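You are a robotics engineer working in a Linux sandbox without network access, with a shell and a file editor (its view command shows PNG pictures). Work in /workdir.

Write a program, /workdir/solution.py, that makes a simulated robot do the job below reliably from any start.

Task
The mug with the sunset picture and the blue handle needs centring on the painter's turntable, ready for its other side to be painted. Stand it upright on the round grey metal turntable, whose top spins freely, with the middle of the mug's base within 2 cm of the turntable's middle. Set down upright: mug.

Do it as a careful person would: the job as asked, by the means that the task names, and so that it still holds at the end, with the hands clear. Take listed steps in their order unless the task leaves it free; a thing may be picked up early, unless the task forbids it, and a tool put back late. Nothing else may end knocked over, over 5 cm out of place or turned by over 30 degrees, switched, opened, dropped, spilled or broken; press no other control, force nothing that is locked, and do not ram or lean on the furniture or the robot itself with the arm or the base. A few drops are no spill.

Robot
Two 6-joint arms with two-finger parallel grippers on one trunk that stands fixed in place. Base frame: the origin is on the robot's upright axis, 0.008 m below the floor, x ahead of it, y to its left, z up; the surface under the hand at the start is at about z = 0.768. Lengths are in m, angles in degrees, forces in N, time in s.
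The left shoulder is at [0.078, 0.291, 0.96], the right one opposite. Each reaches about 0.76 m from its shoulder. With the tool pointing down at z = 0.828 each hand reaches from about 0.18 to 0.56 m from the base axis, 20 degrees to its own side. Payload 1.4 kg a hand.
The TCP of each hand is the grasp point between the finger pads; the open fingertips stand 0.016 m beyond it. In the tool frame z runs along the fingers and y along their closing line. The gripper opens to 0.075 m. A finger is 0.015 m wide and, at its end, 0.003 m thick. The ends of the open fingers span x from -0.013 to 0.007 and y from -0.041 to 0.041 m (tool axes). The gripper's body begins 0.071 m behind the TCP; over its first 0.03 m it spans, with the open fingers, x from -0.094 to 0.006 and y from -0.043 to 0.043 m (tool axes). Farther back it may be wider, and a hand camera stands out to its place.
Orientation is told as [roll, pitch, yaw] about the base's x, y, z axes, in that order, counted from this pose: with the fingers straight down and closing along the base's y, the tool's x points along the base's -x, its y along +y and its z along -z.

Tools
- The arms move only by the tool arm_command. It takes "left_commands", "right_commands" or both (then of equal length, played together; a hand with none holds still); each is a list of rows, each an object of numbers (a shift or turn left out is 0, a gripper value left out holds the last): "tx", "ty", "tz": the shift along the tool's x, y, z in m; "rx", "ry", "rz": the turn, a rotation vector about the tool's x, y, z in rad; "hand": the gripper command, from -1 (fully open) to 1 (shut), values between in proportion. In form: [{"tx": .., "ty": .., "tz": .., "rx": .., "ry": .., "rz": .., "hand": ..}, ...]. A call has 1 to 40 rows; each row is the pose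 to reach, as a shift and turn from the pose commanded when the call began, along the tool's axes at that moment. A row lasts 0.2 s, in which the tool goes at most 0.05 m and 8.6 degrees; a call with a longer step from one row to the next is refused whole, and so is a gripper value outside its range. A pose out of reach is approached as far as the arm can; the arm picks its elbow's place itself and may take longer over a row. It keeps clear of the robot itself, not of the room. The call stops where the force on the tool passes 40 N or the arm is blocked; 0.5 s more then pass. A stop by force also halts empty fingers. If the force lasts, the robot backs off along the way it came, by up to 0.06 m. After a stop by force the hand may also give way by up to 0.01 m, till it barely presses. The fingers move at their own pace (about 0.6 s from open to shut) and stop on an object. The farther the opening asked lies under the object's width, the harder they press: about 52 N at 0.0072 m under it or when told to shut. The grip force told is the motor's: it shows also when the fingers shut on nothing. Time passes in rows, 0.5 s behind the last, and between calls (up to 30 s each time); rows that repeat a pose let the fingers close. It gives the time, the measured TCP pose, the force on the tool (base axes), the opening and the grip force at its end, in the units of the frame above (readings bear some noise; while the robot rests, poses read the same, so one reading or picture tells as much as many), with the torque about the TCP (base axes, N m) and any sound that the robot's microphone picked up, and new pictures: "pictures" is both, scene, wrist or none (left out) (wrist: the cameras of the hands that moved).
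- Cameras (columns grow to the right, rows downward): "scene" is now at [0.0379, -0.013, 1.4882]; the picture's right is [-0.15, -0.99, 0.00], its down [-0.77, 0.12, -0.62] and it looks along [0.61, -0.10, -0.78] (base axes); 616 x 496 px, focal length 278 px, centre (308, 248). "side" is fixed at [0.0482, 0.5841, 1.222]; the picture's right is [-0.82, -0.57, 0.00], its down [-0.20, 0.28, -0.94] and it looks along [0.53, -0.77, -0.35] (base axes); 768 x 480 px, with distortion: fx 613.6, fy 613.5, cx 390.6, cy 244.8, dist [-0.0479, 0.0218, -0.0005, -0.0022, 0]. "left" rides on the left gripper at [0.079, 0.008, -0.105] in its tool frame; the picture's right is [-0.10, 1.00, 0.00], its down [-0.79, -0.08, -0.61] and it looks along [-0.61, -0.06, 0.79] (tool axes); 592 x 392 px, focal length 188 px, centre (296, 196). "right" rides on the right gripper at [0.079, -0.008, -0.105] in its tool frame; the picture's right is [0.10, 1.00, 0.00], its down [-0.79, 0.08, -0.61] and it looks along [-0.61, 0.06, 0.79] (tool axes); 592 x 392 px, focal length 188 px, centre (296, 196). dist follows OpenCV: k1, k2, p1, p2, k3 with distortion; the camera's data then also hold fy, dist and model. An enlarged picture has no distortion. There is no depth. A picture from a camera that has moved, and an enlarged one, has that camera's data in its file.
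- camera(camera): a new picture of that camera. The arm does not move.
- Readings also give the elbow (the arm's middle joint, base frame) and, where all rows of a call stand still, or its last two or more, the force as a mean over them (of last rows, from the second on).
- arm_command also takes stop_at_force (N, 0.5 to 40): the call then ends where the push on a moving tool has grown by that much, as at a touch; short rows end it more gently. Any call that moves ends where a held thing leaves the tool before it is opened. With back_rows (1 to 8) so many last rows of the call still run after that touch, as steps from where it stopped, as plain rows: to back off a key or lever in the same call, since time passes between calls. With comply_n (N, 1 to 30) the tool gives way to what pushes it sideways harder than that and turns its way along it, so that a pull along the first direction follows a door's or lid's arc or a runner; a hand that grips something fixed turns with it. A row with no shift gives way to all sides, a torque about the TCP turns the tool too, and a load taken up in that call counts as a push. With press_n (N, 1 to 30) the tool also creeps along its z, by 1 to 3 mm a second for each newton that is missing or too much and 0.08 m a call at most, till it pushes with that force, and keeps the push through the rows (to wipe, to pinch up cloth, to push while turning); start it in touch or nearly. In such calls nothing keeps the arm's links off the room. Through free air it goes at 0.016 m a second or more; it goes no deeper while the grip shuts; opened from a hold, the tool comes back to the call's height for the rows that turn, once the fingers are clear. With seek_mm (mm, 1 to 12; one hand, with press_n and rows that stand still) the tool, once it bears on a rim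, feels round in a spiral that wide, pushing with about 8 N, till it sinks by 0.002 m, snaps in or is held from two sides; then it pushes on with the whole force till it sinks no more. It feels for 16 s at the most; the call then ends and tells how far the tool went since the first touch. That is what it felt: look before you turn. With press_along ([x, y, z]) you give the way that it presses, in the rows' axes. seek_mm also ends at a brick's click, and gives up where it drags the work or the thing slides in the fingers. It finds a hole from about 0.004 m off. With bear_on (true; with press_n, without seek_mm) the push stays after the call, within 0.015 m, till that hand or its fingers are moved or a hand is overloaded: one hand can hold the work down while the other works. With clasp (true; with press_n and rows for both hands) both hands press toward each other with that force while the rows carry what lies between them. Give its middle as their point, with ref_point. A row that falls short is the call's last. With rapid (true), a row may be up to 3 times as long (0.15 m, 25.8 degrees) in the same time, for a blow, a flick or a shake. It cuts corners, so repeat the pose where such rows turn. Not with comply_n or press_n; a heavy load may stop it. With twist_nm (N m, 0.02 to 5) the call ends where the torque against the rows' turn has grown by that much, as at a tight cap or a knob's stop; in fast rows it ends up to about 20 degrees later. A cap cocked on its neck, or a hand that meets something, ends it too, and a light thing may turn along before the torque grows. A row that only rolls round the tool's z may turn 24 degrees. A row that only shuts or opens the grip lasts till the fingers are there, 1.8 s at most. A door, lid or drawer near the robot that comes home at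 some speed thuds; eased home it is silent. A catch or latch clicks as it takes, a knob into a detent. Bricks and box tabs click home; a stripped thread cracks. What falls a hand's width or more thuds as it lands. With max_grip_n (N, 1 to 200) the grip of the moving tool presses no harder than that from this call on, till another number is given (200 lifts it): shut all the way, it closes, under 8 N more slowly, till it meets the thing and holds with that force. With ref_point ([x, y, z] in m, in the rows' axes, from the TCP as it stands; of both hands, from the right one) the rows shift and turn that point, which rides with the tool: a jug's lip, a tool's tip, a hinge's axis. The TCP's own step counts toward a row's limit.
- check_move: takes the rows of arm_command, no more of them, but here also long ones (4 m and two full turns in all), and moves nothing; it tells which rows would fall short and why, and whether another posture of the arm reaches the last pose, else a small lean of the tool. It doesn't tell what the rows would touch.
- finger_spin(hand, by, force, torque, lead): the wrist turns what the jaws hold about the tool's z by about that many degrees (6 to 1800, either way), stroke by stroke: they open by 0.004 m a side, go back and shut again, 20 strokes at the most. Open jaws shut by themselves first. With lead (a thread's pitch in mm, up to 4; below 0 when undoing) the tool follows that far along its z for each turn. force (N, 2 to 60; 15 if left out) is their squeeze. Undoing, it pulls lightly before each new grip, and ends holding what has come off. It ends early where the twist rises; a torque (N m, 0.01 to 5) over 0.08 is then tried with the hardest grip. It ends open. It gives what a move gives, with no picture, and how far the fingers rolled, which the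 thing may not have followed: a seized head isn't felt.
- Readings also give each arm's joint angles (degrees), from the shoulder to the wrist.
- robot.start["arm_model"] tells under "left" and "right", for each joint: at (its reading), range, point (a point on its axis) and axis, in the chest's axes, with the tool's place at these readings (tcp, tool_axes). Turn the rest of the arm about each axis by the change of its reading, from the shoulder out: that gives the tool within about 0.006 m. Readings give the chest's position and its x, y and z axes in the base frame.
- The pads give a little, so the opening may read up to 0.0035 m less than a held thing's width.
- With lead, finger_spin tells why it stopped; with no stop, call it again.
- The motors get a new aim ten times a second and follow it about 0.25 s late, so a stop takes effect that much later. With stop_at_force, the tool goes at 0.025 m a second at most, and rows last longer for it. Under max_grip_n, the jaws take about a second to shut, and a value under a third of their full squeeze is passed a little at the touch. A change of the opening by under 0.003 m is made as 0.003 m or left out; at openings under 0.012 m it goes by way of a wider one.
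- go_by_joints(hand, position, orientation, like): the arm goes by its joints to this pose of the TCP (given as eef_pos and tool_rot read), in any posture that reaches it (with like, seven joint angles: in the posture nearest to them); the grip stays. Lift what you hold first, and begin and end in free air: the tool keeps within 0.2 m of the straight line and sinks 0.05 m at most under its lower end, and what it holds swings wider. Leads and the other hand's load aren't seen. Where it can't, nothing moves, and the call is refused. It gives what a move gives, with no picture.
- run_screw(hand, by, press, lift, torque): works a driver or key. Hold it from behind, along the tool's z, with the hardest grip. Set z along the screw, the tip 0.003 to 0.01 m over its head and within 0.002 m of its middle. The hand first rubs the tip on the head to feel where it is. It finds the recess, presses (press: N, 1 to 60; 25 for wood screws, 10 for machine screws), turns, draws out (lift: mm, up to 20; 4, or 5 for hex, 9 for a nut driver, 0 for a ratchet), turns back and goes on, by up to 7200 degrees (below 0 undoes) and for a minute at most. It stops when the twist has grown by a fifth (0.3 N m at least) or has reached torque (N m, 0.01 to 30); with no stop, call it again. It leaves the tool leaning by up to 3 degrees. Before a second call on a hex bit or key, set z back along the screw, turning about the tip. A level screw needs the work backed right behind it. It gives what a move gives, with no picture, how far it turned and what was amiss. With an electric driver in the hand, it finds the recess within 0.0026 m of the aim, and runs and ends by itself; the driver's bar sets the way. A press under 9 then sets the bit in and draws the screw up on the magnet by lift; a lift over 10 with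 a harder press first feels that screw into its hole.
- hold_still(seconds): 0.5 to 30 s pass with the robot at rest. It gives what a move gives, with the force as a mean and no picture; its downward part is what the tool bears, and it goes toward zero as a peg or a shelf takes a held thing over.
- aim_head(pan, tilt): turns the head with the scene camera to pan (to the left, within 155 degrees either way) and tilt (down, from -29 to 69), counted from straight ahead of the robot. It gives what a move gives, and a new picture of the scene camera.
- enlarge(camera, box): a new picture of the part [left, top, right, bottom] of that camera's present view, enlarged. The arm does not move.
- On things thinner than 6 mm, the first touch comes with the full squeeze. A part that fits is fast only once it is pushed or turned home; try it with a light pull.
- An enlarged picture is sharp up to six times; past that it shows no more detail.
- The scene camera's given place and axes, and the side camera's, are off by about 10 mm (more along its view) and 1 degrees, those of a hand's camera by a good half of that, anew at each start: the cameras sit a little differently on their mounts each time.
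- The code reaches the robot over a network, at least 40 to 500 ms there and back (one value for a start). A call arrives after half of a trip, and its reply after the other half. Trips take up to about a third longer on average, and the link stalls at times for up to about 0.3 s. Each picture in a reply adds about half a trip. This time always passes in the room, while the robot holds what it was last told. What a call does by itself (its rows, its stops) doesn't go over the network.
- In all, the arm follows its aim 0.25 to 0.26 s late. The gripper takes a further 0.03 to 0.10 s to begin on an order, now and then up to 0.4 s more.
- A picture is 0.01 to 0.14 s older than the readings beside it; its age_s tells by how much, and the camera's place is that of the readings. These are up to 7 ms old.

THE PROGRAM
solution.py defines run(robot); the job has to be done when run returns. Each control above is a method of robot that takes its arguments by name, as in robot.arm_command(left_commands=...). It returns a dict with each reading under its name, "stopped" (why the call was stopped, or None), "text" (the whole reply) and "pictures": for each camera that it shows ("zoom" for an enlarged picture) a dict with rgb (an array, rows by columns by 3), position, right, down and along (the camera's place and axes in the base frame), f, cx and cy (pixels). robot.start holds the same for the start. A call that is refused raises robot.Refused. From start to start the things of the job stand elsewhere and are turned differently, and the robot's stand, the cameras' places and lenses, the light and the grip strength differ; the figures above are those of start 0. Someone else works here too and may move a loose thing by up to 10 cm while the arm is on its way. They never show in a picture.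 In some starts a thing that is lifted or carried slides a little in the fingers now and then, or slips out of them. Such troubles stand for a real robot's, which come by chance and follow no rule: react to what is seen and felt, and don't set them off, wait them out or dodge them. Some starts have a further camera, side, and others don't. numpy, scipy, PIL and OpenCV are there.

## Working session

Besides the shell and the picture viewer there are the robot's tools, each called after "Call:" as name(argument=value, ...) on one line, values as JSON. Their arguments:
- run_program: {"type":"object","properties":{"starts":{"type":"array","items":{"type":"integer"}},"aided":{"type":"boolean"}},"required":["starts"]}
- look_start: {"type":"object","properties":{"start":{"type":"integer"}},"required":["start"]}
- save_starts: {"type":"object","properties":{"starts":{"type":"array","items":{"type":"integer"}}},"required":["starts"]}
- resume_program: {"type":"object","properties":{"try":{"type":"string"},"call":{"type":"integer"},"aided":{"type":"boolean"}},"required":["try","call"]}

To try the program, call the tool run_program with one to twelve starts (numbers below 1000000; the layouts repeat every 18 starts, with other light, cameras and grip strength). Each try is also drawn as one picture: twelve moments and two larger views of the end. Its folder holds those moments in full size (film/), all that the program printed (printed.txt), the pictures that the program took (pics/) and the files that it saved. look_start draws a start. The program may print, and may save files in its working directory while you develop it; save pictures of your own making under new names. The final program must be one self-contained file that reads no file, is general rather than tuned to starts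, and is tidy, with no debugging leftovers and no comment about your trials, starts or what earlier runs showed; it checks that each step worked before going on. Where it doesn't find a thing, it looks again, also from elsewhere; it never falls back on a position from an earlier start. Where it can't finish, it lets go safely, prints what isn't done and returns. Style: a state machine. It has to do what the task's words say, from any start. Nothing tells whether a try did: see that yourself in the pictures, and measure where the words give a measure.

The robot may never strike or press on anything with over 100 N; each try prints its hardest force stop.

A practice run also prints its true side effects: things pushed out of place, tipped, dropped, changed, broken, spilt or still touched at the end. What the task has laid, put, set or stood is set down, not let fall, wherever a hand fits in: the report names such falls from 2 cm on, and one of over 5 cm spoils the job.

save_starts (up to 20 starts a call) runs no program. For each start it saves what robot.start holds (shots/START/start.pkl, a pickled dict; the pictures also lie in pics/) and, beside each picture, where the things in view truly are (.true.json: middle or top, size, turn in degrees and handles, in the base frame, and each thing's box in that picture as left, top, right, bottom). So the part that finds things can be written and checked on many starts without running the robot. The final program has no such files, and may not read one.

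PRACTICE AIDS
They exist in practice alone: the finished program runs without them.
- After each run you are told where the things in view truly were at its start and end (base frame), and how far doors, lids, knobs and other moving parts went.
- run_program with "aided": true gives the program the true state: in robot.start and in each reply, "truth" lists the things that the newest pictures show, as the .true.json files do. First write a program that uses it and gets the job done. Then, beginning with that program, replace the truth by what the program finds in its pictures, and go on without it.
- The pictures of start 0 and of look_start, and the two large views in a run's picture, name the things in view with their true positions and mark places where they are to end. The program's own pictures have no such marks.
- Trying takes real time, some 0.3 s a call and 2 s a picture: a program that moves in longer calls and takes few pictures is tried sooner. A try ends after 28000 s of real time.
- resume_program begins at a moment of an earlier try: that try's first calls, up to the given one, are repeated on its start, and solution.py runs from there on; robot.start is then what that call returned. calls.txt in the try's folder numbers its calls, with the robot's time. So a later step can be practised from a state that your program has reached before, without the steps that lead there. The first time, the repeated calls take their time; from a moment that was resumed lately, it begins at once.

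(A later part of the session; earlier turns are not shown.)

Call:
run_program(starts=[51,52,53,54,55,56,57,58,59,60,61,62], aided=true)

```text
start 51: the program ran to its end; ended at 201 s after 152 calls; force stops 0; side effects: none; picture: runs/014_start51/film.png
truly, at the start (base frame, m): sunset mug middle [0.478, -0.196, 0.812], turned -97.0 degrees; middle of the banding wheel top [0.615, 0.07, 0.826], turned -97.0 degrees; wheel head middle [0.615, 0.07, 0.82], turned to -0.0 degrees (shut 0.0, open 360.0); banding wheel middle [0.615, 0.07, 0.784], turned -97.0 degrees; black paint marker middle [0.576, -0.328, 0.77], turned -97.0 degrees
truly, at the end (base frame, m): sunset mug middle [0.598, 0.079, 0.874], turned -30.0 degrees; middle of the banding wheel top [0.615, 0.07, 0.826], turned -91.0 degrees; black paint marker middle [0.576, -0.328, 0.77], turned -97.0 degrees
truly, parts that move: wheel head turns from 0 (shut) to 360 (open) degrees: -0 at the start, -0 to 6.1 on the way, 6.1 at the end; nib of the black marker slides from 0 (shut) to 3 (open) mm: -0 at the start, -0 to -0 on the way, -0 at the end
[relay] survey approach straddle close lift carry put_back set_down release withdraw survey approach straddle close lift set_down release withdraw [cycle] survey inspect | None: 0
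Done: the mug stands on the turntable, 2 mm from its middle.

start 52: the program ran to its end; ended at 153 s after 114 calls; force stops 0; side effects: none; picture: runs/014_start52/film.png
truly, at the start (base frame, m): sunset mug middle [0.49, -0.132, 0.803], turned -89.0 degrees; middle of the banding wheel top [0.571, 0.116, 0.817], turned -89.0 degrees; wheel head middle [0.571, 0.116, 0.811], turned to -0.0 degrees (shut 0.0, open 360.0); banding wheel middle [0.571, 0.116, 0.775], turned -89.0 degrees; black paint marker middle [0.587, -0.284, 0.762], turned -89.0 degrees
truly, at the end (base frame, m): sunset mug middle [0.55, 0.13, 0.865], turned -41.0 degrees; middle of the banding wheel top [0.571, 0.116, 0.817], turned -85.0 degrees
truly, parts that move: wheel head turns from 0 (shut) to 360 (open) degrees: -0 at the start, -0 to 4.1 on the way, 4.1 at the end; nib of the black marker slides from 0 (shut) to 3 (open) mm: -0 at the start, -0 to -0 on the way, -0 at the end
survey approach straddle close lift set_down release withdraw survey approach straddle close lift set_down release withdraw [cycle] survey inspect | None: 0
Done: the mug stands on the turntable, 4 mm from its middle.

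start 53: the program ran to its end; ended at 151 s after 111 calls; force stops 0; side effects: none; picture: runs/014_start53/film.png
truly, at the start (base frame, m): sunset mug middle [0.529, -0.132, 0.805], turned -89.0 degrees; middle of the banding wheel top [0.561, 0.09, 0.819], turned -89.0 degrees; wheel head middle [0.561, 0.09, 0.812], turned to -0.0 degrees (shut 0.0, open 360.0); banding wheel middle [0.561, 0.09, 0.777], turned -89.0 degrees; black paint marker middle [0.578, -0.31, 0.763], turned -89.0 degrees
truly, at the end (base frame, m): sunset mug middle [0.547, 0.106, 0.867], turned -47.0 degrees; middle of the banding wheel top [0.561, 0.09, 0.819], turned -92.0 degrees; black paint marker middle [0.578, -0.31, 0.763], turned -89.0 degrees
truly, parts that move: wheel head turns from 0 (shut) to 360 (open) degrees: -0 at the start, -3.6 to -0 on the way, -3.6 at the end; nib of the black marker slides from 0 (shut) to 3 (open) mm: -0 at the start, -0 to -0 on the way, -0 at the end
[relay] survey approach straddle close lift carry climb put_back set_down release withdraw [cycle] survey inspect | None: 0
Done: the mug stands on the turntable, 1 mm from its middle.

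start 54: the program ran to its end; ended at 58 s after 43 calls; force stops 0; side effects: none; picture: runs/014_start54/film.png
truly, at the start (base frame, m): sunset mug middle [0.416, -0.13, 0.814], turned -91.0 degrees; middle of the banding wheel top [0.557, 0.134, 0.828], turned -91.0 degrees; wheel head middle [0.557, 0.134, 0.822], turned to -0.0 degrees (shut 0.0, open 360.0); banding wheel middle [0.557, 0.134, 0.786], turned -91.0 degrees; black paint marker middle [0.556, -0.266, 0.772], turned -91.0 degrees
truly, at the end (base frame, m): sunset mug middle [0.546, 0.153, 0.876], turned -59.0 degrees; middle of the banding wheel top [0.557, 0.134, 0.828], turned -93.0 degrees; black paint marker middle [0.556, -0.266, 0.772], turned -91.0 degrees
truly, parts that move: wheel head turns from 0 (shut) to 360 (open) degrees: -0 at the start, -2.1 to -0 on the way, -2.1 at the end; nib of the black marker slides from 0 (shut) to 3 (open) mm: -0 at the start, -0 to -0 on the way, -0 at the end
[cycle] survey inspect | None: 0
Done: the mug stands on the turntable, 1 mm from its middle.

start 55: the program ran to its end; ended at 52 s after 42 calls; force stops 0; side effects: none; picture: runs/014_start55/film.png
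truly, at the start (base frame, m): sunset mug middle [0.398, -0.07, 0.809], turned -88.0 degrees; middle of the banding wheel top [0.593, 0.087, 0.823], turned -88.0 degrees; wheel head middle [0.593, 0.087, 0.817], turned to -0.0 degrees (shut 0.0, open 360.0); banding wheel middle [0.593, 0.087, 0.781], turned -88.0 degrees; black paint marker middle [0.612, -0.313, 0.768], turned -88.0 degrees
truly, at the end (base frame, m): sunset mug middle [0.584, 0.102, 0.871], turned -59.0 degrees; middle of the banding wheel top [0.593, 0.087, 0.823], turned -93.0 degrees
truly, parts that move: wheel head turns from 0 (shut) to 360 (open) degrees: -0 at the start, -4.5 to -0 on the way, -4.5 at the end
[cycle] survey inspect | None: 0
Done: the mug stands on the turntable, 3 mm from its middle.

start 56: the program ran to its end; ended at 69 s after 45 calls; force stops 0; side effects: none; picture: runs/014_start56/film.png
truly, at the start (base frame, m): sunset mug middle [0.536, -0.1, 0.817], turned -91.0 degrees; middle of the banding wheel top [0.615, 0.108, 0.831], turned -91.0 degrees; wheel head middle [0.615, 0.108, 0.825], turned to -0.0 degrees (shut 0.0, open 360.0); banding wheel middle [0.615, 0.108, 0.789], turned -91.0 degrees
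truly, at the end (base frame, m): sunset mug middle [0.6, 0.128, 0.879], turned -63.0 degrees; middle of the banding wheel top [0.615, 0.108, 0.831], turned -88.0 degrees
truly, parts that move: wheel head turns from 0 (shut) to 360 (open) degrees: -0 at the start, -0 to 2.4 on the way, 2.4 at the end; nib of the black marker slides from 0 (shut) to 3 (open) mm: -0 at the start, -0 to -0 on the way, -0 at the end
[cycle] survey inspect | None: 0
Done: the mug stands on the turntable, 5 mm from its middle.

start 57: the program ran to its end; ended at 59 s after 53 calls; force stops 0; side effects: none; picture: runs/014_start57/film.png
truly, at the start (base frame, m): sunset mug middle [0.426, -0.155, 0.804], turned -92.0 degrees; middle of the banding wheel top [0.557, 0.066, 0.818], turned -92.0 degrees; wheel head middle [0.557, 0.066, 0.812], turned to -0.0 degrees (shut 0.0, open 360.0); black paint marker middle [0.549, -0.334, 0.763], turned -92.0 degrees; banding wheel middle [0.557, 0.066, 0.776], turned -92.0 degrees
truly, at the end (base frame, m): sunset mug middle [0.542, 0.084, 0.866], turned -57.0 degrees; middle of the banding wheel top [0.557, 0.066, 0.818], turned -81.0 degrees; black paint marker middle [0.549, -0.334, 0.763], turned -92.0 degrees
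truly, parts that move: wheel head turns from 0 (shut) to 360 (open) degrees: -0 at the start, -0.9 to 11.4 on the way, 11.4 at the end; nib of the black marker slides from 0 (shut) to 3 (open) mm: -0 at the start, -0 to -0 on the way, -0 at the end
[cycle] survey inspect | None: 1
Done: the mug stands on the turntable, 3 mm from its middle.

start 58: the program ran to its end; ended at 58 s after 47 calls; force stops 0; side effects: none; picture: runs/014_start58/film.png
truly, at the start (base frame, m): sunset mug middle [0.495, -0.129, 0.808], turned -94.0 degrees; middle of the banding wheel top [0.574, 0.098, 0.822], turned -94.0 degrees; wheel head middle [0.574, 0.098, 0.816], turned to -0.0 degrees (shut 0.0, open 360.0); banding wheel middle [0.574, 0.098, 0.78], turned -94.0 degrees; black paint marker middle [0.557, -0.302, 0.766], turned -94.0 degrees
truly, at the end (base frame, m): sunset mug middle [0.563, 0.119, 0.87], turned -67.0 degrees; middle of the banding wheel top [0.574, 0.098, 0.822], turned -91.0 degrees; black paint marker middle [0.557, -0.302, 0.766], turned -94.0 degrees
truly, parts that move: wheel head turns from 0 (shut) to 360 (open) degrees: -0 at the start, -0 to 2.5 on the way, 2.5 at the end; nib of the black marker slides from 0 (shut) to 3 (open) mm: -0 at the start, -0 to -0 on the way, -0 at the end
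[cycle] survey inspect | None: 0
Done: the mug stands on the turntable, 2 mm from its middle.

start 59: the program ran to its end; ended at 61 s after 47 calls; force stops 0; side effects: none; picture: runs/014_start59/film.png
truly, at the start (base frame, m): sunset mug middle [0.497, -0.153, 0.816], turned -94.0 degrees; middle of the banding wheel top [0.628, 0.09, 0.83], turned -94.0 degrees; wheel head middle [0.628, 0.09, 0.823], turned to -0.0 degrees (shut 0.0, open 360.0); banding wheel middle [0.628, 0.09, 0.788], turned -94.0 degrees
truly, at the end (base frame, m): sunset mug middle [0.613, 0.11, 0.878], turned -58.0 degrees; middle of the banding wheel top [0.628, 0.09, 0.83], turned -93.0 degrees
truly, parts that move: wheel head turns from 0 (shut) to 360 (open) degrees: -0 at the start, -0 to 0.9 on the way, 0.9 at the end; nib of the black marker slides from 0 (shut) to 3 (open) mm: -0 at the start, -0 to -0 on the way, -0 at the end
[cycle] survey inspect | None: 0
Done: the mug stands on the turntable, 4 mm from its middle.

start 60: the program ran to its end; ended at 57 s after 46 calls; force stops 0; side effects: none; picture: runs/014_start60/film.png
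truly, at the start (base frame, m): sunset mug middle [0.536, -0.002, 0.801], turned -85.0 degrees; middle of the banding wheel top [0.577, 0.168, 0.815], turned -85.0 degrees; wheel head middle [0.577, 0.168, 0.808], turned to -0.0 degrees (shut 0.0, open 360.0); banding wheel middle [0.577, 0.168, 0.773], turned -85.0 degrees
truly, at the end (base frame, m): sunset mug middle [0.569, 0.189, 0.863], turned -64.0 degrees; middle of the banding wheel top [0.577, 0.168, 0.815], turned -91.0 degrees
truly, parts that move: wheel head turns from 0 (shut) to 360 (open) degrees: -0 at the start, -6.5 to -0 on the way, -6.1 at the end
[cycle] survey inspect | None: 0
Done: the mug stands on the turntable, 3 mm from its middle.

start 61: the program ran to its end; ended at 69 s after 48 calls; force stops 0; side effects: none; picture: runs/014_start61/film.png
truly, at the start (base frame, m): sunset mug middle [0.377, -0.165, 0.811], turned -90.0 degrees; middle of the banding wheel top [0.553, 0.107, 0.825], turned -90.0 degrees; wheel head middle [0.553, 0.107, 0.818], turned to -0.0 degrees (shut 0.0, open 360.0); banding wheel middle [0.553, 0.107, 0.783], turned -90.0 degrees; black paint marker middle [0.558, -0.293, 0.769], turned -90.0 degrees
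truly, at the end (base frame, m): sunset mug middle [0.54, 0.125, 0.873], turned -59.0 degrees; middle of the banding wheel top [0.553, 0.107, 0.825], turned -91.0 degrees; black paint marker middle [0.558, -0.293, 0.769], turned -90.0 degrees
truly, parts that move: wheel head turns from 0 (shut) to 360 (open) degrees: -0 at the start, -0.5 to -0 on the way, -0.5 at the end; nib of the black marker slides from 0 (shut) to 3 (open) mm: -0 at the start, -0 to -0 on the way, -0 at the end
[cycle] survey inspect | None: 0
Done: the mug stands on the turntable, 3 mm from its middle.

start 62: the program ran to its end; ended at 114 s after 79 calls; force stops 0; side effects: none; picture: runs/014_start62/film.png
truly, at the start (base frame, m): sunset mug middle [0.469, -0.182, 0.806], turned -88.0 degrees; middle of the banding wheel top [0.542, 0.128, 0.82], turned -88.0 degrees; wheel head middle [0.542, 0.128, 0.814], turned to -0.0 degrees (shut 0.0, open 360.0); banding wheel middle [0.542, 0.128, 0.778], turned -88.0 degrees; black paint marker middle [0.565, -0.271, 0.764], turned -88.0 degrees
truly, at the end (base frame, m): sunset mug middle [0.521, 0.135, 0.868], turned -22.0 degrees; middle of the banding wheel top [0.542, 0.128, 0.82], turned -81.0 degrees
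truly, parts that move: wheel head turns from 0 (shut) to 360 (open) degrees: -0 at the start, -0 to 6.8 on the way, 6.8 at the end; nib of the black marker slides from 0 (shut) to 3 (open) mm: -0 at the start, -0 to -0 on the way, -0 at the end
survey approach straddle close lift carry release withdraw [cycle] survey inspect | None: 0
carry was interrupted: stopped in row 8 (left hand): the held thing left the tool; the com
Done: the mug stands on the turntable, 2 mm from its middle.
```

Call:
run_program(starts=[63,64,65,66,67,68,69,70,71,72,73,74], aided=true)

```text
start 63: the program ran to its end; ended at 103 s after 88 calls; force stops 0; side effects: none; picture: runs/015_start63/film.png
truly, at the start (base frame, m): sunset mug middle [0.479, -0.135, 0.806], turned -89.0 degrees; middle of the banding wheel top [0.606, 0.157, 0.82], turned -89.0 degrees; wheel head middle [0.606, 0.157, 0.814], turned to -0.0 degrees (shut 0.0, open 360.0); banding wheel middle [0.606, 0.157, 0.778], turned -89.0 degrees
truly, at the end (base frame, m): sunset mug middle [0.594, 0.172, 0.868], turned -49.0 degrees; middle of the banding wheel top [0.606, 0.157, 0.82], turned -87.0 degrees
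truly, parts that move: wheel head turns from 0 (shut) to 360 (open) degrees: -0 at the start, -0 to 2.2 on the way, 2.2 at the end; nib of the black marker slides from 0 (shut) to 3 (open) mm: -0 at the start, -0 to -0 on the way, -0 at the end
survey approach [relay] [cycle] survey inspect | None: 1
Done: the mug stands on the turntable, 2 mm from its middle.

start 64: the program ran to its end; ended at 65 s after 58 calls; force stops 0; side effects: none; picture: runs/015_start64/film.png
truly, at the start (base frame, m): sunset mug middle [0.581, -0.083, 0.814], turned -85.0 degrees; middle of the banding wheel top [0.594, 0.18, 0.828], turned -85.0 degrees; wheel head middle [0.594, 0.18, 0.822], turned to -0.0 degrees (shut 0.0, open 360.0); banding wheel middle [0.594, 0.18, 0.786], turned -85.0 degrees; black paint marker middle [0.635, -0.218, 0.773], turned -85.0 degrees
truly, at the end (base frame, m): sunset mug middle [0.574, 0.196, 0.876], turned -51.0 degrees; middle of the banding wheel top [0.594, 0.18, 0.828], turned -84.0 degrees
truly, parts that move: wheel head turns from 0 (shut) to 360 (open) degrees: -0 at the start, -0 to 8 on the way, 0.8 at the end; nib of the black marker slides from 0 (shut) to 3 (open) mm: -0 at the start, -0 to -0 on the way, -0 at the end
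survey approach straddle close lift carry climb align set_down align set_down release withdraw survey inspect | None: 0
Done: the mug stands on the turntable, 6 mm from its middle.

start 65: the program ran to its end; ended at 61 s after 45 calls; force stops 0; side effects: none; picture: runs/015_start65/film.png
truly, at the start (base frame, m): sunset mug middle [0.541, -0.06, 0.812], turned -83.0 degrees; middle of the banding wheel top [0.532, 0.16, 0.826], turned -83.0 degrees; wheel head middle [0.532, 0.16, 0.82], turned to -0.0 degrees (shut 0.0, open 360.0); banding wheel middle [0.532, 0.16, 0.784], turned -83.0 degrees
truly, at the end (base frame, m): sunset mug middle [0.521, 0.178, 0.874], turned -63.0 degrees; middle of the banding wheel top [0.532, 0.16, 0.826], turned -81.0 degrees; wheel head middle [0.532, 0.16, 0.82], turned to 1.9 degrees (shut 0.0, open 360.0)
truly, parts that move: wheel head turns from 0 (shut) to 360 (open) degrees: -0 at the start, -0 to 1.9 on the way, 1.9 at the end; nib of the black marker slides from 0 (shut) to 3 (open) mm: -0 at the start, -0 to -0 on the way, -0 at the end
[cycle] survey inspect | None: 0
Done: the mug stands on the turntable, 3 mm from its middle.

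start 66: the program ran to its end; ended at 125 s after 75 calls; force stops 0; side effects: none; picture: runs/015_start66/film.png
truly, at the start (base frame, m): sunset mug middle [0.492, -0.194, 0.814], turned -88.0 degrees; middle of the banding wheel top [0.598, 0.095, 0.828], turned -88.0 degrees; wheel head middle [0.598, 0.095, 0.822], turned to -0.0 degrees (shut 0.0, open 360.0); banding wheel middle [0.598, 0.095, 0.786], turned -88.0 degrees
truly, at the end (base frame, m): sunset mug middle [0.584, 0.109, 0.876], turned -49.0 degrees; middle of the banding wheel top [0.598, 0.095, 0.828], turned -93.0 degrees
truly, parts that move: wheel head turns from 0 (shut) to 360 (open) degrees: -0 at the start, -5.4 to -0 on the way, -5.4 at the end; nib of the black marker slides from 0 (shut) to 3 (open) mm: -0 at the start, -0 to -0 on the way, -0 at the end
[relay] [cycle] survey inspect | None: 0
Done: the mug stands on the turntable, 2 mm from its middle.

start 67: the program ran to its end; ended at 103 s after 90 calls; force stops 0; side effects: none; picture: runs/015_start67/film.png
truly, at the start (base frame, m): sunset mug middle [0.502, -0.138, 0.802], turned -92.0 degrees; middle of the banding wheel top [0.619, 0.075, 0.816], turned -92.0 degrees; wheel head middle [0.619, 0.075, 0.81], turned to -0.0 degrees (shut 0.0, open 360.0); banding wheel middle [0.619, 0.075, 0.774], turned -92.0 degrees
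truly, at the end (base frame, m): sunset mug middle [0.6, 0.089, 0.864], turned -38.0 degrees; middle of the banding wheel top [0.619, 0.075, 0.816], turned -91.0 degrees
truly, parts that move: wheel head turns from 0 (shut) to 360 (open) degrees: -0 at the start, -0 to 0.8 on the way, 0.8 at the end; nib of the black marker slides from 0 (shut) to 3 (open) mm: -0 at the start, -0 to -0 on the way, -0 at the end
survey approach [relay] [cycle] survey inspect | None: 0
Done: the mug stands on the turntable, 3 mm from its middle.

start 68: the program ran to its end; ended at 106 s after 78 calls; force stops 0; side effects: none; picture: runs/015_start68/film.png
truly, at the start (base frame, m): sunset mug middle [0.521, -0.2, 0.811], turned -89.0 degrees; middle of the banding wheel top [0.57, 0.1, 0.825], turned -89.0 degrees; wheel head middle [0.57, 0.1, 0.819], turned to -0.0 degrees (shut 0.0, open 360.0); banding wheel middle [0.57, 0.1, 0.783], turned -89.0 degrees
truly, at the end (base frame, m): sunset mug middle [0.558, 0.117, 0.873], turned -46.0 degrees; middle of the banding wheel top [0.57, 0.1, 0.825], turned -95.0 degrees
truly, parts that move: wheel head turns from 0 (shut) to 360 (open) degrees: -0 at the start, -7 to -0 on the way, -6.2 at the end; nib of the black marker slides from 0 (shut) to 3 (open) mm: -0 at the start, -0 to -0 on the way, -0 at the end
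[relay] [cycle] survey inspect | None: 0
Done: the mug stands on the turntable, 3 mm from its middle.

start 69: the program ran to its end; ended at 87 s after 80 calls; force stops 0; side effects: none; picture: runs/015_start69/film.png
truly, at the start (base frame, m): sunset mug middle [0.478, -0.196, 0.809], turned -97.0 degrees; middle of the banding wheel top [0.615, 0.07, 0.823], turned -97.0 degrees; wheel head middle [0.615, 0.07, 0.817], turned to -0.0 degrees (shut 0.0, open 360.0); banding wheel middle [0.615, 0.07, 0.781], turned -97.0 degrees; black paint marker middle [0.576, -0.328, 0.768], turned -97.0 degrees
truly, at the end (base frame, m): sunset mug middle [0.602, 0.088, 0.871], turned -60.0 degrees; middle of the banding wheel top [0.615, 0.07, 0.823], turned -94.0 degrees; black paint marker middle [0.576, -0.328, 0.768], turned -97.0 degrees
truly, parts that move: wheel head turns from 0 (shut) to 360 (open) degrees: -0 at the start, -0 to 2.3 on the way, 2.3 at the end; nib of the black marker slides from 0 (shut) to 3 (open) mm: -0 at the start, -0 to -0 on the way, -0 at the end
[relay] [cycle] survey inspect | None: 0
Done: the mug stands on the turntable, 2 mm from its middle.

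start 70: the program ran to its end; ended at 61 s after 46 calls; force stops 0; side effects: none; picture: runs/015_start70/film.png
truly, at the start (base frame, m): sunset mug middle [0.49, -0.132, 0.804], turned -89.0 degrees; middle of the banding wheel top [0.571, 0.116, 0.818], turned -89.0 degrees; wheel head middle [0.571, 0.116, 0.812], turned to -0.0 degrees (shut 0.0, open 360.0); banding wheel middle [0.571, 0.116, 0.776], turned -89.0 degrees
truly, at the end (base frame, m): sunset mug middle [0.559, 0.136, 0.866], turned -63.0 degrees; middle of the banding wheel top [0.571, 0.116, 0.818], turned -86.0 degrees
truly, parts that move: wheel head turns from 0 (shut) to 360 (open) degrees: -0 at the start, -0 to 2.9 on the way, 2.9 at the end; nib of the black marker slides from 0 (shut) to 3 (open) mm: -0 at the start, -0 to -0 on the way, -0 at the end
[cycle] survey inspect | None: 0
Done: the mug stands on the turntable, 3 mm from its middle.

start 71: the program ran to its end; ended at 55 s after 45 calls; force stops 0; side effects: none; picture: runs/015_start71/film.png
truly, at the start (base frame, m): sunset mug middle [0.529, -0.132, 0.817], turned -89.0 degrees; middle of the banding wheel top [0.561, 0.09, 0.831], turned -89.0 degrees; wheel head middle [0.561, 0.09, 0.824], turned to -0.0 degrees (shut 0.0, open 360.0); banding wheel middle [0.561, 0.09, 0.789], turned -89.0 degrees; black paint marker middle [0.578, -0.309, 0.775], turned -89.0 degrees
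truly, at the end (base frame, m): sunset mug middle [0.549, 0.112, 0.879], turned -69.0 degrees; middle of the banding wheel top [0.561, 0.09, 0.831], turned -92.0 degrees; black paint marker middle [0.578, -0.309, 0.775], turned -89.0 degrees
truly, parts that move: wheel head turns from 0 (shut) to 360 (open) degrees: -0 at the start, -2.9 to -0 on the way, -2.9 at the end; nib of the black marker slides from 0 (shut) to 3 (open) mm: -0 at the start, -0 to -0 on the way, -0 at the end
[cycle] survey inspect | None: 0
Done: the mug stands on the turntable, 5 mm from its middle.

start 72: the program ran to its end; ended at 66 s after 43 calls; force stops 0; side effects: none; picture: runs/015_start72/film.png
truly, at the start (base frame, m): sunset mug middle [0.416, -0.13, 0.815], turned -91.0 degrees; middle of the banding wheel top [0.557, 0.134, 0.829], turned -91.0 degrees; wheel head middle [0.557, 0.134, 0.823], turned to -0.0 degrees (shut 0.0, open 360.0); black paint marker middle [0.556, -0.266, 0.773], turned -91.0 degrees; banding wheel middle [0.557, 0.134, 0.787], turned -91.0 degrees
truly, at the end (base frame, m): sunset mug middle [0.545, 0.152, 0.877], turned -59.0 degrees; middle of the banding wheel top [0.557, 0.134, 0.829], turned -92.0 degrees; black paint marker middle [0.556, -0.266, 0.773], turned -91.0 degrees
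truly, parts that move: wheel head turns from 0 (shut) to 360 (open) degrees: -0 at the start, -1.1 to -0 on the way, -1.1 at the end; nib of the black marker slides from 0 (shut) to 3 (open) mm: -0 at the start, -0 to -0 on the way, -0 at the end
[cycle] survey inspect | None: 0
Done: the mug stands on the turntable, 1 mm from its middle.

start 73: the program ran to its end; ended at 60 s after 51 calls; force stops 0; side effects: none; picture: runs/015_start73/film.png
truly, at the start (base frame, m): sunset mug middle [0.398, -0.07, 0.807], turned -88.0 degrees; middle of the banding wheel top [0.593, 0.087, 0.821], turned -88.0 degrees; wheel head middle [0.593, 0.087, 0.815], turned to -0.0 degrees (shut 0.0, open 360.0); banding wheel middle [0.593, 0.087, 0.779], turned -88.0 degrees
truly, at the end (base frame, m): sunset mug middle [0.579, 0.102, 0.869], turned -53.0 degrees; middle of the banding wheel top [0.593, 0.087, 0.821], turned -84.0 degrees
truly, parts that move: wheel head turns from 0 (shut) to 360 (open) degrees: -0 at the start, -0 to 4.1 on the way, 4.1 at the end; nib of the black marker slides from 0 (shut) to 3 (open) mm: -0 at the start, -0 to -0 on the way, -0 at the end
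[cycle] survey inspect | None: 0
Done: the mug stands on the turntable, 3 mm from its middle.

start 74: the program ran to its end; ended at 54 s after 46 calls; force stops 0; side effects: none; picture: runs/015_start74/film.png
truly, at the start (base frame, m): sunset mug middle [0.536, -0.1, 0.813], turned -91.0 degrees; middle of the banding wheel top [0.615, 0.108, 0.827], turned -91.0 degrees; wheel head middle [0.615, 0.108, 0.821], turned to -0.0 degrees (shut 0.0, open 360.0); banding wheel middle [0.615, 0.108, 0.785], turned -91.0 degrees
truly, at the end (base frame, m): sunset mug middle [0.606, 0.125, 0.875], turned -70.0 degrees; middle of the banding wheel top [0.615, 0.108, 0.827], turned -81.0 degrees
truly, parts that move: wheel head turns from 0 (shut) to 360 (open) degrees: -0 at the start, -0 to 9.1 on the way, 9.1 at the end; nib of the black marker slides from 0 (shut) to 3 (open) mm: -0 at the start, -0 to -0 on the way, -0 at the end
[cycle] survey inspect | None: 0
Done: the mug stands on the turntable, 3 mm from its middle.
```

```bash
cd /workdir; ls; ls dev; wc -l dev/p*.py; cat dev/build.sh; cat dev/p1_head.py dev/p3_arm.py
```

```text
dev
pics
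runs
shots
solution.py
start0
aided1.py
aided2.py
base.py
build.sh
ed.py
extra_a.py
extra_b.py
extra_side.py
geo.py
harness.py
m1.png
m2.png
m3.png
m4.png
mont.py
p1_head.py
p2_vision.py
p3_arm.py
p4_job.py
slides.py
t1.py
t2.py
t3.py
t4.py
t5.py
t6.py
t7.py
t8.py
tv.py
   47 dev/p1_head.py
  438 dev/p2_vision.py
  265 dev/p3_arm.py
  386 dev/p4_job.py
 1136 total
cd /workdir; cat dev/p1_head.py dev/p2_vision.py dev/p3_arm.py dev/p4_job.py "$@" > solution.py; python3 -c "import solution"
"""Stand the sunset mug in the middle of the painter's turntable.

The mug is wider than the gripper opens, so it is pinched by its wall at the rim, with the tool
leaning forward for reach. The head camera finds both things and guides the mug over the
turntable; the hand camera guides the fingers onto the rim. A mug that no single hand can take
all the way is first set down on a free spot of the table in between.
"""
from dataclasses import dataclass, replace

import cv2
import numpy as np
from scipy.optimize import least_squares
from scipy.spatial.transform import Rotation

UP = np.array([0.0, 0.0, 1.0])

# The things (m).
MUG_RADIUS, MUG_HEIGHT = 0.041, 0.096
LIP_RADIUS, FOOT_RADIUS = 0.0023, 0.005     # how the rim and the base are rounded
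HANDLE_REACH = 0.083                        # from the mug's axis
WHEEL_RADIUS, WHEEL_HEIGHT = 0.09, 0.062
WHEEL_RINGS = (0.0213, 0.0414, 0.0605, 0.0784)  # lines engraved in the turntable's top
TABLE_Z = 0.768                             # rough; heights are measured from the things' sizes

# The robot.
FINGERTIP = np.array([0.006, 0.0, 0.013])   # between the tips that a hand camera sees, tool axes
FINGER_END = 0.003
FULL_OPENING = 0.075
MOST_HEAD_OFFSET = 0.055                    # between the head camera's places and an arm's readings
TOOL_DOWN = np.diag([-1.0, 1.0, -1.0])
SAG = (0.045, 0.045, 0.33)                  # rad of shoulder, elbow, wrist per m of the mug's lever

# How the mug is handled (m, degrees).
PINCH_RADIUS = 0.037                        # the TCP from the mug's axis,
PINCH_DEPTHS = (0.025, 0.015)               # under its rim, at the least and at the most lean,
PINCH_AHEAD = (-0.0025, 0.005)              # and along its wall, likewise
STRADDLE = 0.045                            # the opening with which the fingers pass the rim
WALL_OPENINGS = (0.002, 0.018)              # what the gripper reads with the wall in it
TIP_OPENING = 0.005                         # under this, only the fingers' ends hold the wall
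HANDLE_CLEARANCE = 38                       # round the rim, from the handle to the pinch
LEAST_LEAN, EASY_LEAN, MOST_LEAN = 28, 48, 60
FAR_ABOVE, JUST_ABOVE = 0.09, 0.055         # the TCP over the pinch, for looking
CARRY_GAP, HOVER_GAP, TOUCH_GAP = 0.028, 0.016, 0.006   # the mug's base over what is under it
WHEEL_BERTH = WHEEL_RADIUS + HANDLE_REACH + 0.02
WELL_CENTRED, CENTRED = 0.012, 0.018
HEAD_AIMS = ((0, 52), (25, 48), (-25, 48), (0, 36), (0, 66))
MOST_ROUNDS = 10


# ---------------------------------------------------------------- the robot

class Interrupted(Exception):
    """A move ended before its last row, or the mug is no longer in the fingers."""


def tool_axes(heading, lean):
    """The tool with its closing line level, leaning from straight down toward heading."""
    return Rotation.from_euler("yz", [-lean, heading], degrees=True).as_matrix() @ TOOL_DOWN


class Arm:
    """One arm. Its joints are soft, so the pose that it is told leads the pose that is wanted."""

    def __init__(self, robot, name):
        self.robot, self.name = robot, name
        self.outward = 1 if name == "left" else -1
        model = robot.start["arm_model"][name]
        joints = np.array(model["point"])
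        tool = np.array(model["tool_axes"])
        self.pivot = robot.start["chest position"] + np.r_[joints[0, :2], joints[1, 2]]
        self.shoulder_out = apart(joints[0], joints[1])
        self.upper = np.linalg.norm(joints[3] - joints[1])
        self.fore = np.linalg.norm(joints[4] - joints[3])
        yaw_axis = np.array(model["axis"][5])
        knuckle = joints[5] + ((joints[4] - joints[5]) @ yaw_axis) * yaw_axis
        self.palm = np.linalg.norm(knuckle - joints[4])
        self.knuckle = tool @ (knuckle - model["tcp"])

        self.loaded = False
        self.head_offset = np.zeros(3)      # from the head camera's places to this arm's readings
        self.mount_errors = []
        self.read(robot.start)
        self.forget_aim()
        if name in robot.start["pictures"]:
            self.corrected(robot.start["pictures"][name])

    def read(self, reply):
        self.tcp = np.array(reply[f"{self.name}_eef_pos"], float)
        angles = reply[f"{self.name}_tool_rot"]
        self.axes = Rotation.from_euler("xyz", angles, degrees=True).as_matrix() @ TOOL_DOWN
        self.opening = reply[f"{self.name}_opening"]

    def forget_aim(self):
        self.aim = self.tcp, self.axes
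        self.lead, self.lead_turn = np.zeros(3), np.zeros(3)

    @property
    def pinches_wall(self):
        return WALL_OPENINGS[0] < self.opening < WALL_OPENINGS[1]

    def shoulder_and_wrist(self, tcp, axes):
        knuckle = tcp + axes @ self.knuckle
        out = unit(level(knuckle - self.pivot))
        hinge = np.cross(UP, out)
        return (self.pivot + self.shoulder_out * out,
                knuckle - self.palm * across(hinge, axes[:, 2])[0])

    def reaches(self, tcp, axes, spare=0.01):
        shoulder, wrist = self.shoulder_and_wrist(tcp, axes)
        return 0.15 < np.linalg.norm(wrist - shoulder) < self.upper + self.fore - spare

    def within_reach(self, tcp, axes, spare):
        """The place drawn level toward the shoulder till the arm reaches it."""
        back = unit(level(self.pivot - tcp))
        places = (tcp + d * back for d in np.arange(0, 0.15, 0.002))
        return next((place for place in places if self.reaches(place, axes, spare)), tcp)

    def sag(self, tcp, axes):
        """About how far the mug's weight shifts and turns the tool."""
        shoulder, wrist = self.shoulder_and_wrist(tcp, axes)
        hinge = np.cross(UP, unit(level(wrist - shoulder)))
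        span = np.linalg.norm(wrist - shoulder)
        rise = np.arccos(min(1, (self.upper ** 2 + span ** 2 - self.fore ** 2)
                             / (2 * self.upper * span)))
        elbow = shoulder + self.upper * turn(-rise * hinge) @ unit(wrist - shoulder)
        levers = tcp - np.array([shoulder, elbow, wrist])
        angles = SAG * (np.cross(levers, -UP) @ hinge)
        return angles @ np.cross(hinge, levers), angles.sum() * hinge

    def command(self, rows):
        reply = self.robot.arm_command(**{f"{self.name}_commands": rows})
        self.read(reply)
        return reply["stopped"]

    def move(self, tcp, axes, step=0.03):
        """Go in a straight line, by step metres a row, easing in and out."""
        place, turned = tcp + self.lead, self.lead_turn
        if self.loaded:
            shift, bend = self.sag(tcp, axes)
            place, turned = place - shift, turned - bend
        axes = turn(turned) @ axes
        place = self.within_reach(place, axes, 0.002)
        from_place, from_axes = self.aim
        shift, swing = from_axes.T @ (place - from_place), turn_vector(from_axes.T @ axes)
        count = max(np.linalg.norm(shift) / step, np.linalg.norm(swing) / (3.5 * step))
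        done = np.linspace(0, 1, int(np.clip(np.ceil(count), 1, 40)) + 1)[1:]
        done -= 0.3 * np.sin(2 * np.pi * done) / (2 * np.pi)
        names = ("tx", "ty", "tz", "rx", "ry", "rz")
        stopped = self.command([dict(zip(names, (k * np.r_[shift, swing]).tolist())) for k in done])
        self.aim = place, axes
        if stopped:
            self.forget_aim()
            raise Interrupted(stopped)
        if self.loaded and not self.pinches_wall:
            raise Interrupted("the mug has left the fingers")

    def settle(self, tcp, axes, step=0.02, within=0.003, tries=3):
        """Go there, and then take up what the readings show to be missing."""
        self.move(tcp, axes, step)
        for _ in range(tries):
            missing, unturned = tcp - self.tcp, turn_vector(axes @ self.axes.T)
            if np.linalg.norm(missing) < within and np.linalg.norm(unturned) < 10 * within:
                break
            self.lead = limited(self.lead + 0.8 * missing, 0.04)
            self.lead_turn = limited(self.lead_turn + 0.8 * unturned, 0.1)
            self.move(tcp, axes, 0.006)
        return float(np.linalg.norm(tcp - self.tcp))

    def relax(self, tcp, axes):
        """Go there slowly while ceasing to bear any load, so that nothing springs on release."""
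        self.loaded = False
        self.lead, self.lead_turn = np.zeros(3), np.zeros(3)
        self.move(tcp, axes, 0.004)

    def grip(self, *openings):
        self.command([{"hand": float(np.clip(1 - 2 * o / FULL_OPENING, -1, 1))} for o in openings])

    def rise(self, height):
        self.move(self.tcp + height * UP, self.axes, 0.015)

    def park(self, wide=False):
        """Out of the head camera's way, high over the table's near edge."""
        place = np.array([0.25, self.outward * (0.55 if wide else 0.44), TABLE_Z + 0.26])
        if np.linalg.norm(self.tcp - place) > 0.03:
            self.lead, self.lead_turn = np.zeros(3), np.zeros(3)
            if self.tcp[2] < TABLE_Z + 0.2:
                self.rise(TABLE_Z + 0.22 - self.tcp[2])
            self.move(place, TOOL_DOWN)
            if np.linalg.norm(self.tcp - place) > 0.012:
                self.forget_aim()
                self.move(place, TOOL_DOWN)

    def corrected(self, picture):
        """The view of the hand camera, from where the fingertips show that it really sits."""
        view = View(picture)
        if self.opening > 0.9 * FULL_OPENING:
            error = mount_error(view, self.tcp, self.axes, self.opening)
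            if error is not None:
                self.mount_errors.append(error)
        if self.mount_errors:
            view.position += self.axes @ np.median(self.mount_errors, axis=0)
        return view

    def look(self):
        reply = self.robot.arm_command(**{f"{self.name}_commands": [{"tz": 0.0}]}, pictures="wrist")
        self.read(reply)
        return self.corrected(reply["pictures"][self.name])


class Eye:
    """A camera that finds things in its whole view and measures them in enlargements."""

    def __init__(self, robot, camera):
        self.robot, self.camera = robot, camera
        self.view = None

    def look(self):
        self.view = View(self.robot.camera(camera=self.camera)["pictures"][self.camera])

    def close_up(self, point, radius):
        size = self.view.size
        half = np.clip(radius * self.view.scale(point) / size[1], 1 / 12, 1 / 2) * size
        middle = np.clip(self.view.project(point), half, size - half)
        box = [int(round(edge)) for edge in np.r_[middle - half, middle + half]]
        return View(self.robot.enlarge(camera=self.camera, box=box)["pictures"]["zoom"])

    def find_wheel(self, hints=()):
        for place in [*hints, *wheel_candidates(self.view, TABLE_Z)]:
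            top = measure_wheel(self.close_up(place, 0.13), place)
            if top is not None:
                return top
        return None

    def find_mug(self):
        for place in mug_candidates(self.view, TABLE_Z):
            mug = measure_mug(self.close_up(place - 0.04 * UP, 0.115), Mug(place, UP, None))
            if mug is not None:
                return mug
        return None


class Head(Eye):
    def __init__(self, robot):
        super().__init__(robot, "scene")

    def aim(self, pan, tilt):
        self.view = View(self.robot.aim_head(pan=pan, tilt=tilt)["pictures"]["scene"])

    def watch(self, point, radius):
        """An enlargement about this point, for which the head turns if it has to."""
        if not self.view.shows(self.view.project(point), radius * self.view.scale(point)):
            way = point - self.view.position
            self.aim(bearing(way), min(angle_between(way, UP) - 90, 68))
        return self.close_up(point, radius)

    def apart(self, seen, place):
        """How far a seen point is from a place whose height it is known to have."""
        sight = seen - self.view.position
        return apart(seen + sight * (place[2] - seen[2]) / sight[2], place)


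# ---------------------------------------------------------------- planning

@dataclass
class Pinch:
    """A way of taking the mug's wall."""
    arm: Arm
    lean: float
    side: int           # 1: the wall on the hand's left, -1: on its right
    swing: float        # the tool's heading, from straight out of the shoulder

    @property
    def cost(self):
        return self.lean + 0.4 * abs(self.swing)

    def pose(self, rim):
        """The TCP and the tool's axes for an upright mug with its opening there."""
        aside = np.degrees(np.arctan2(PINCH_RADIUS, apart(rim, self.arm.pivot)))
        heading = bearing(rim - self.arm.pivot) + self.side * aside + self.swing
        axes = tool_axes(heading, self.lean)
        ahead, depth = (np.interp(self.lean, (LEAST_LEAN, MOST_LEAN), span)
                        for span in (PINCH_AHEAD, PINCH_DEPTHS))
        wall = rim + self.side * PINCH_RADIUS * axes[:, 1]
        return wall + ahead * towards(heading) - depth * UP, axes

    def reaches(self, rim):
        return self.arm.reaches(*self.pose(rim + JUST_ABOVE * UP))

    def has_room(self, mug, wheel):
        """Whether the outer finger misses the handle and the turntable."""
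        out = self.side * self.pose(mug.rim)[1][:, 1]
        finger = mug.rim + (PINCH_RADIUS + STRADDLE / 2) * out
        return (angle_between(out, mug.handle) >= HANDLE_CLEARANCE
                and (mug.middle[2] > wheel[2] + 0.02 or apart(finger, wheel) > WHEEL_RADIUS + 0.015))


def lean_needed(arm, base):
    """The least lean with which the arm handles a mug that stands there."""
    leans = range(LEAST_LEAN, MOST_LEAN + 1, 2)
    rim = base + MUG_HEIGHT * UP
    return next((a for a in leans if Pinch(arm, a, arm.outward, 0).reaches(rim)), np.inf)


def best_pinch(arm, side, mug, wheel, goal, most_lean):
    """The easiest pinch with which the arm takes the mug from where it stands to goal, or None."""
    least = lean_needed(arm, goal)
    if least > most_lean:
        return None
    options = [Pinch(arm, lean, side, swing) for lean in range(least, most_lean + 1, 2)
               for swing in range(-48, 49, 6)]
    return next((pinch for pinch in sorted(options, key=lambda p: p.cost)
                 if pinch.has_room(mug, wheel) and pinch.reaches(mug.rim)), None)
```

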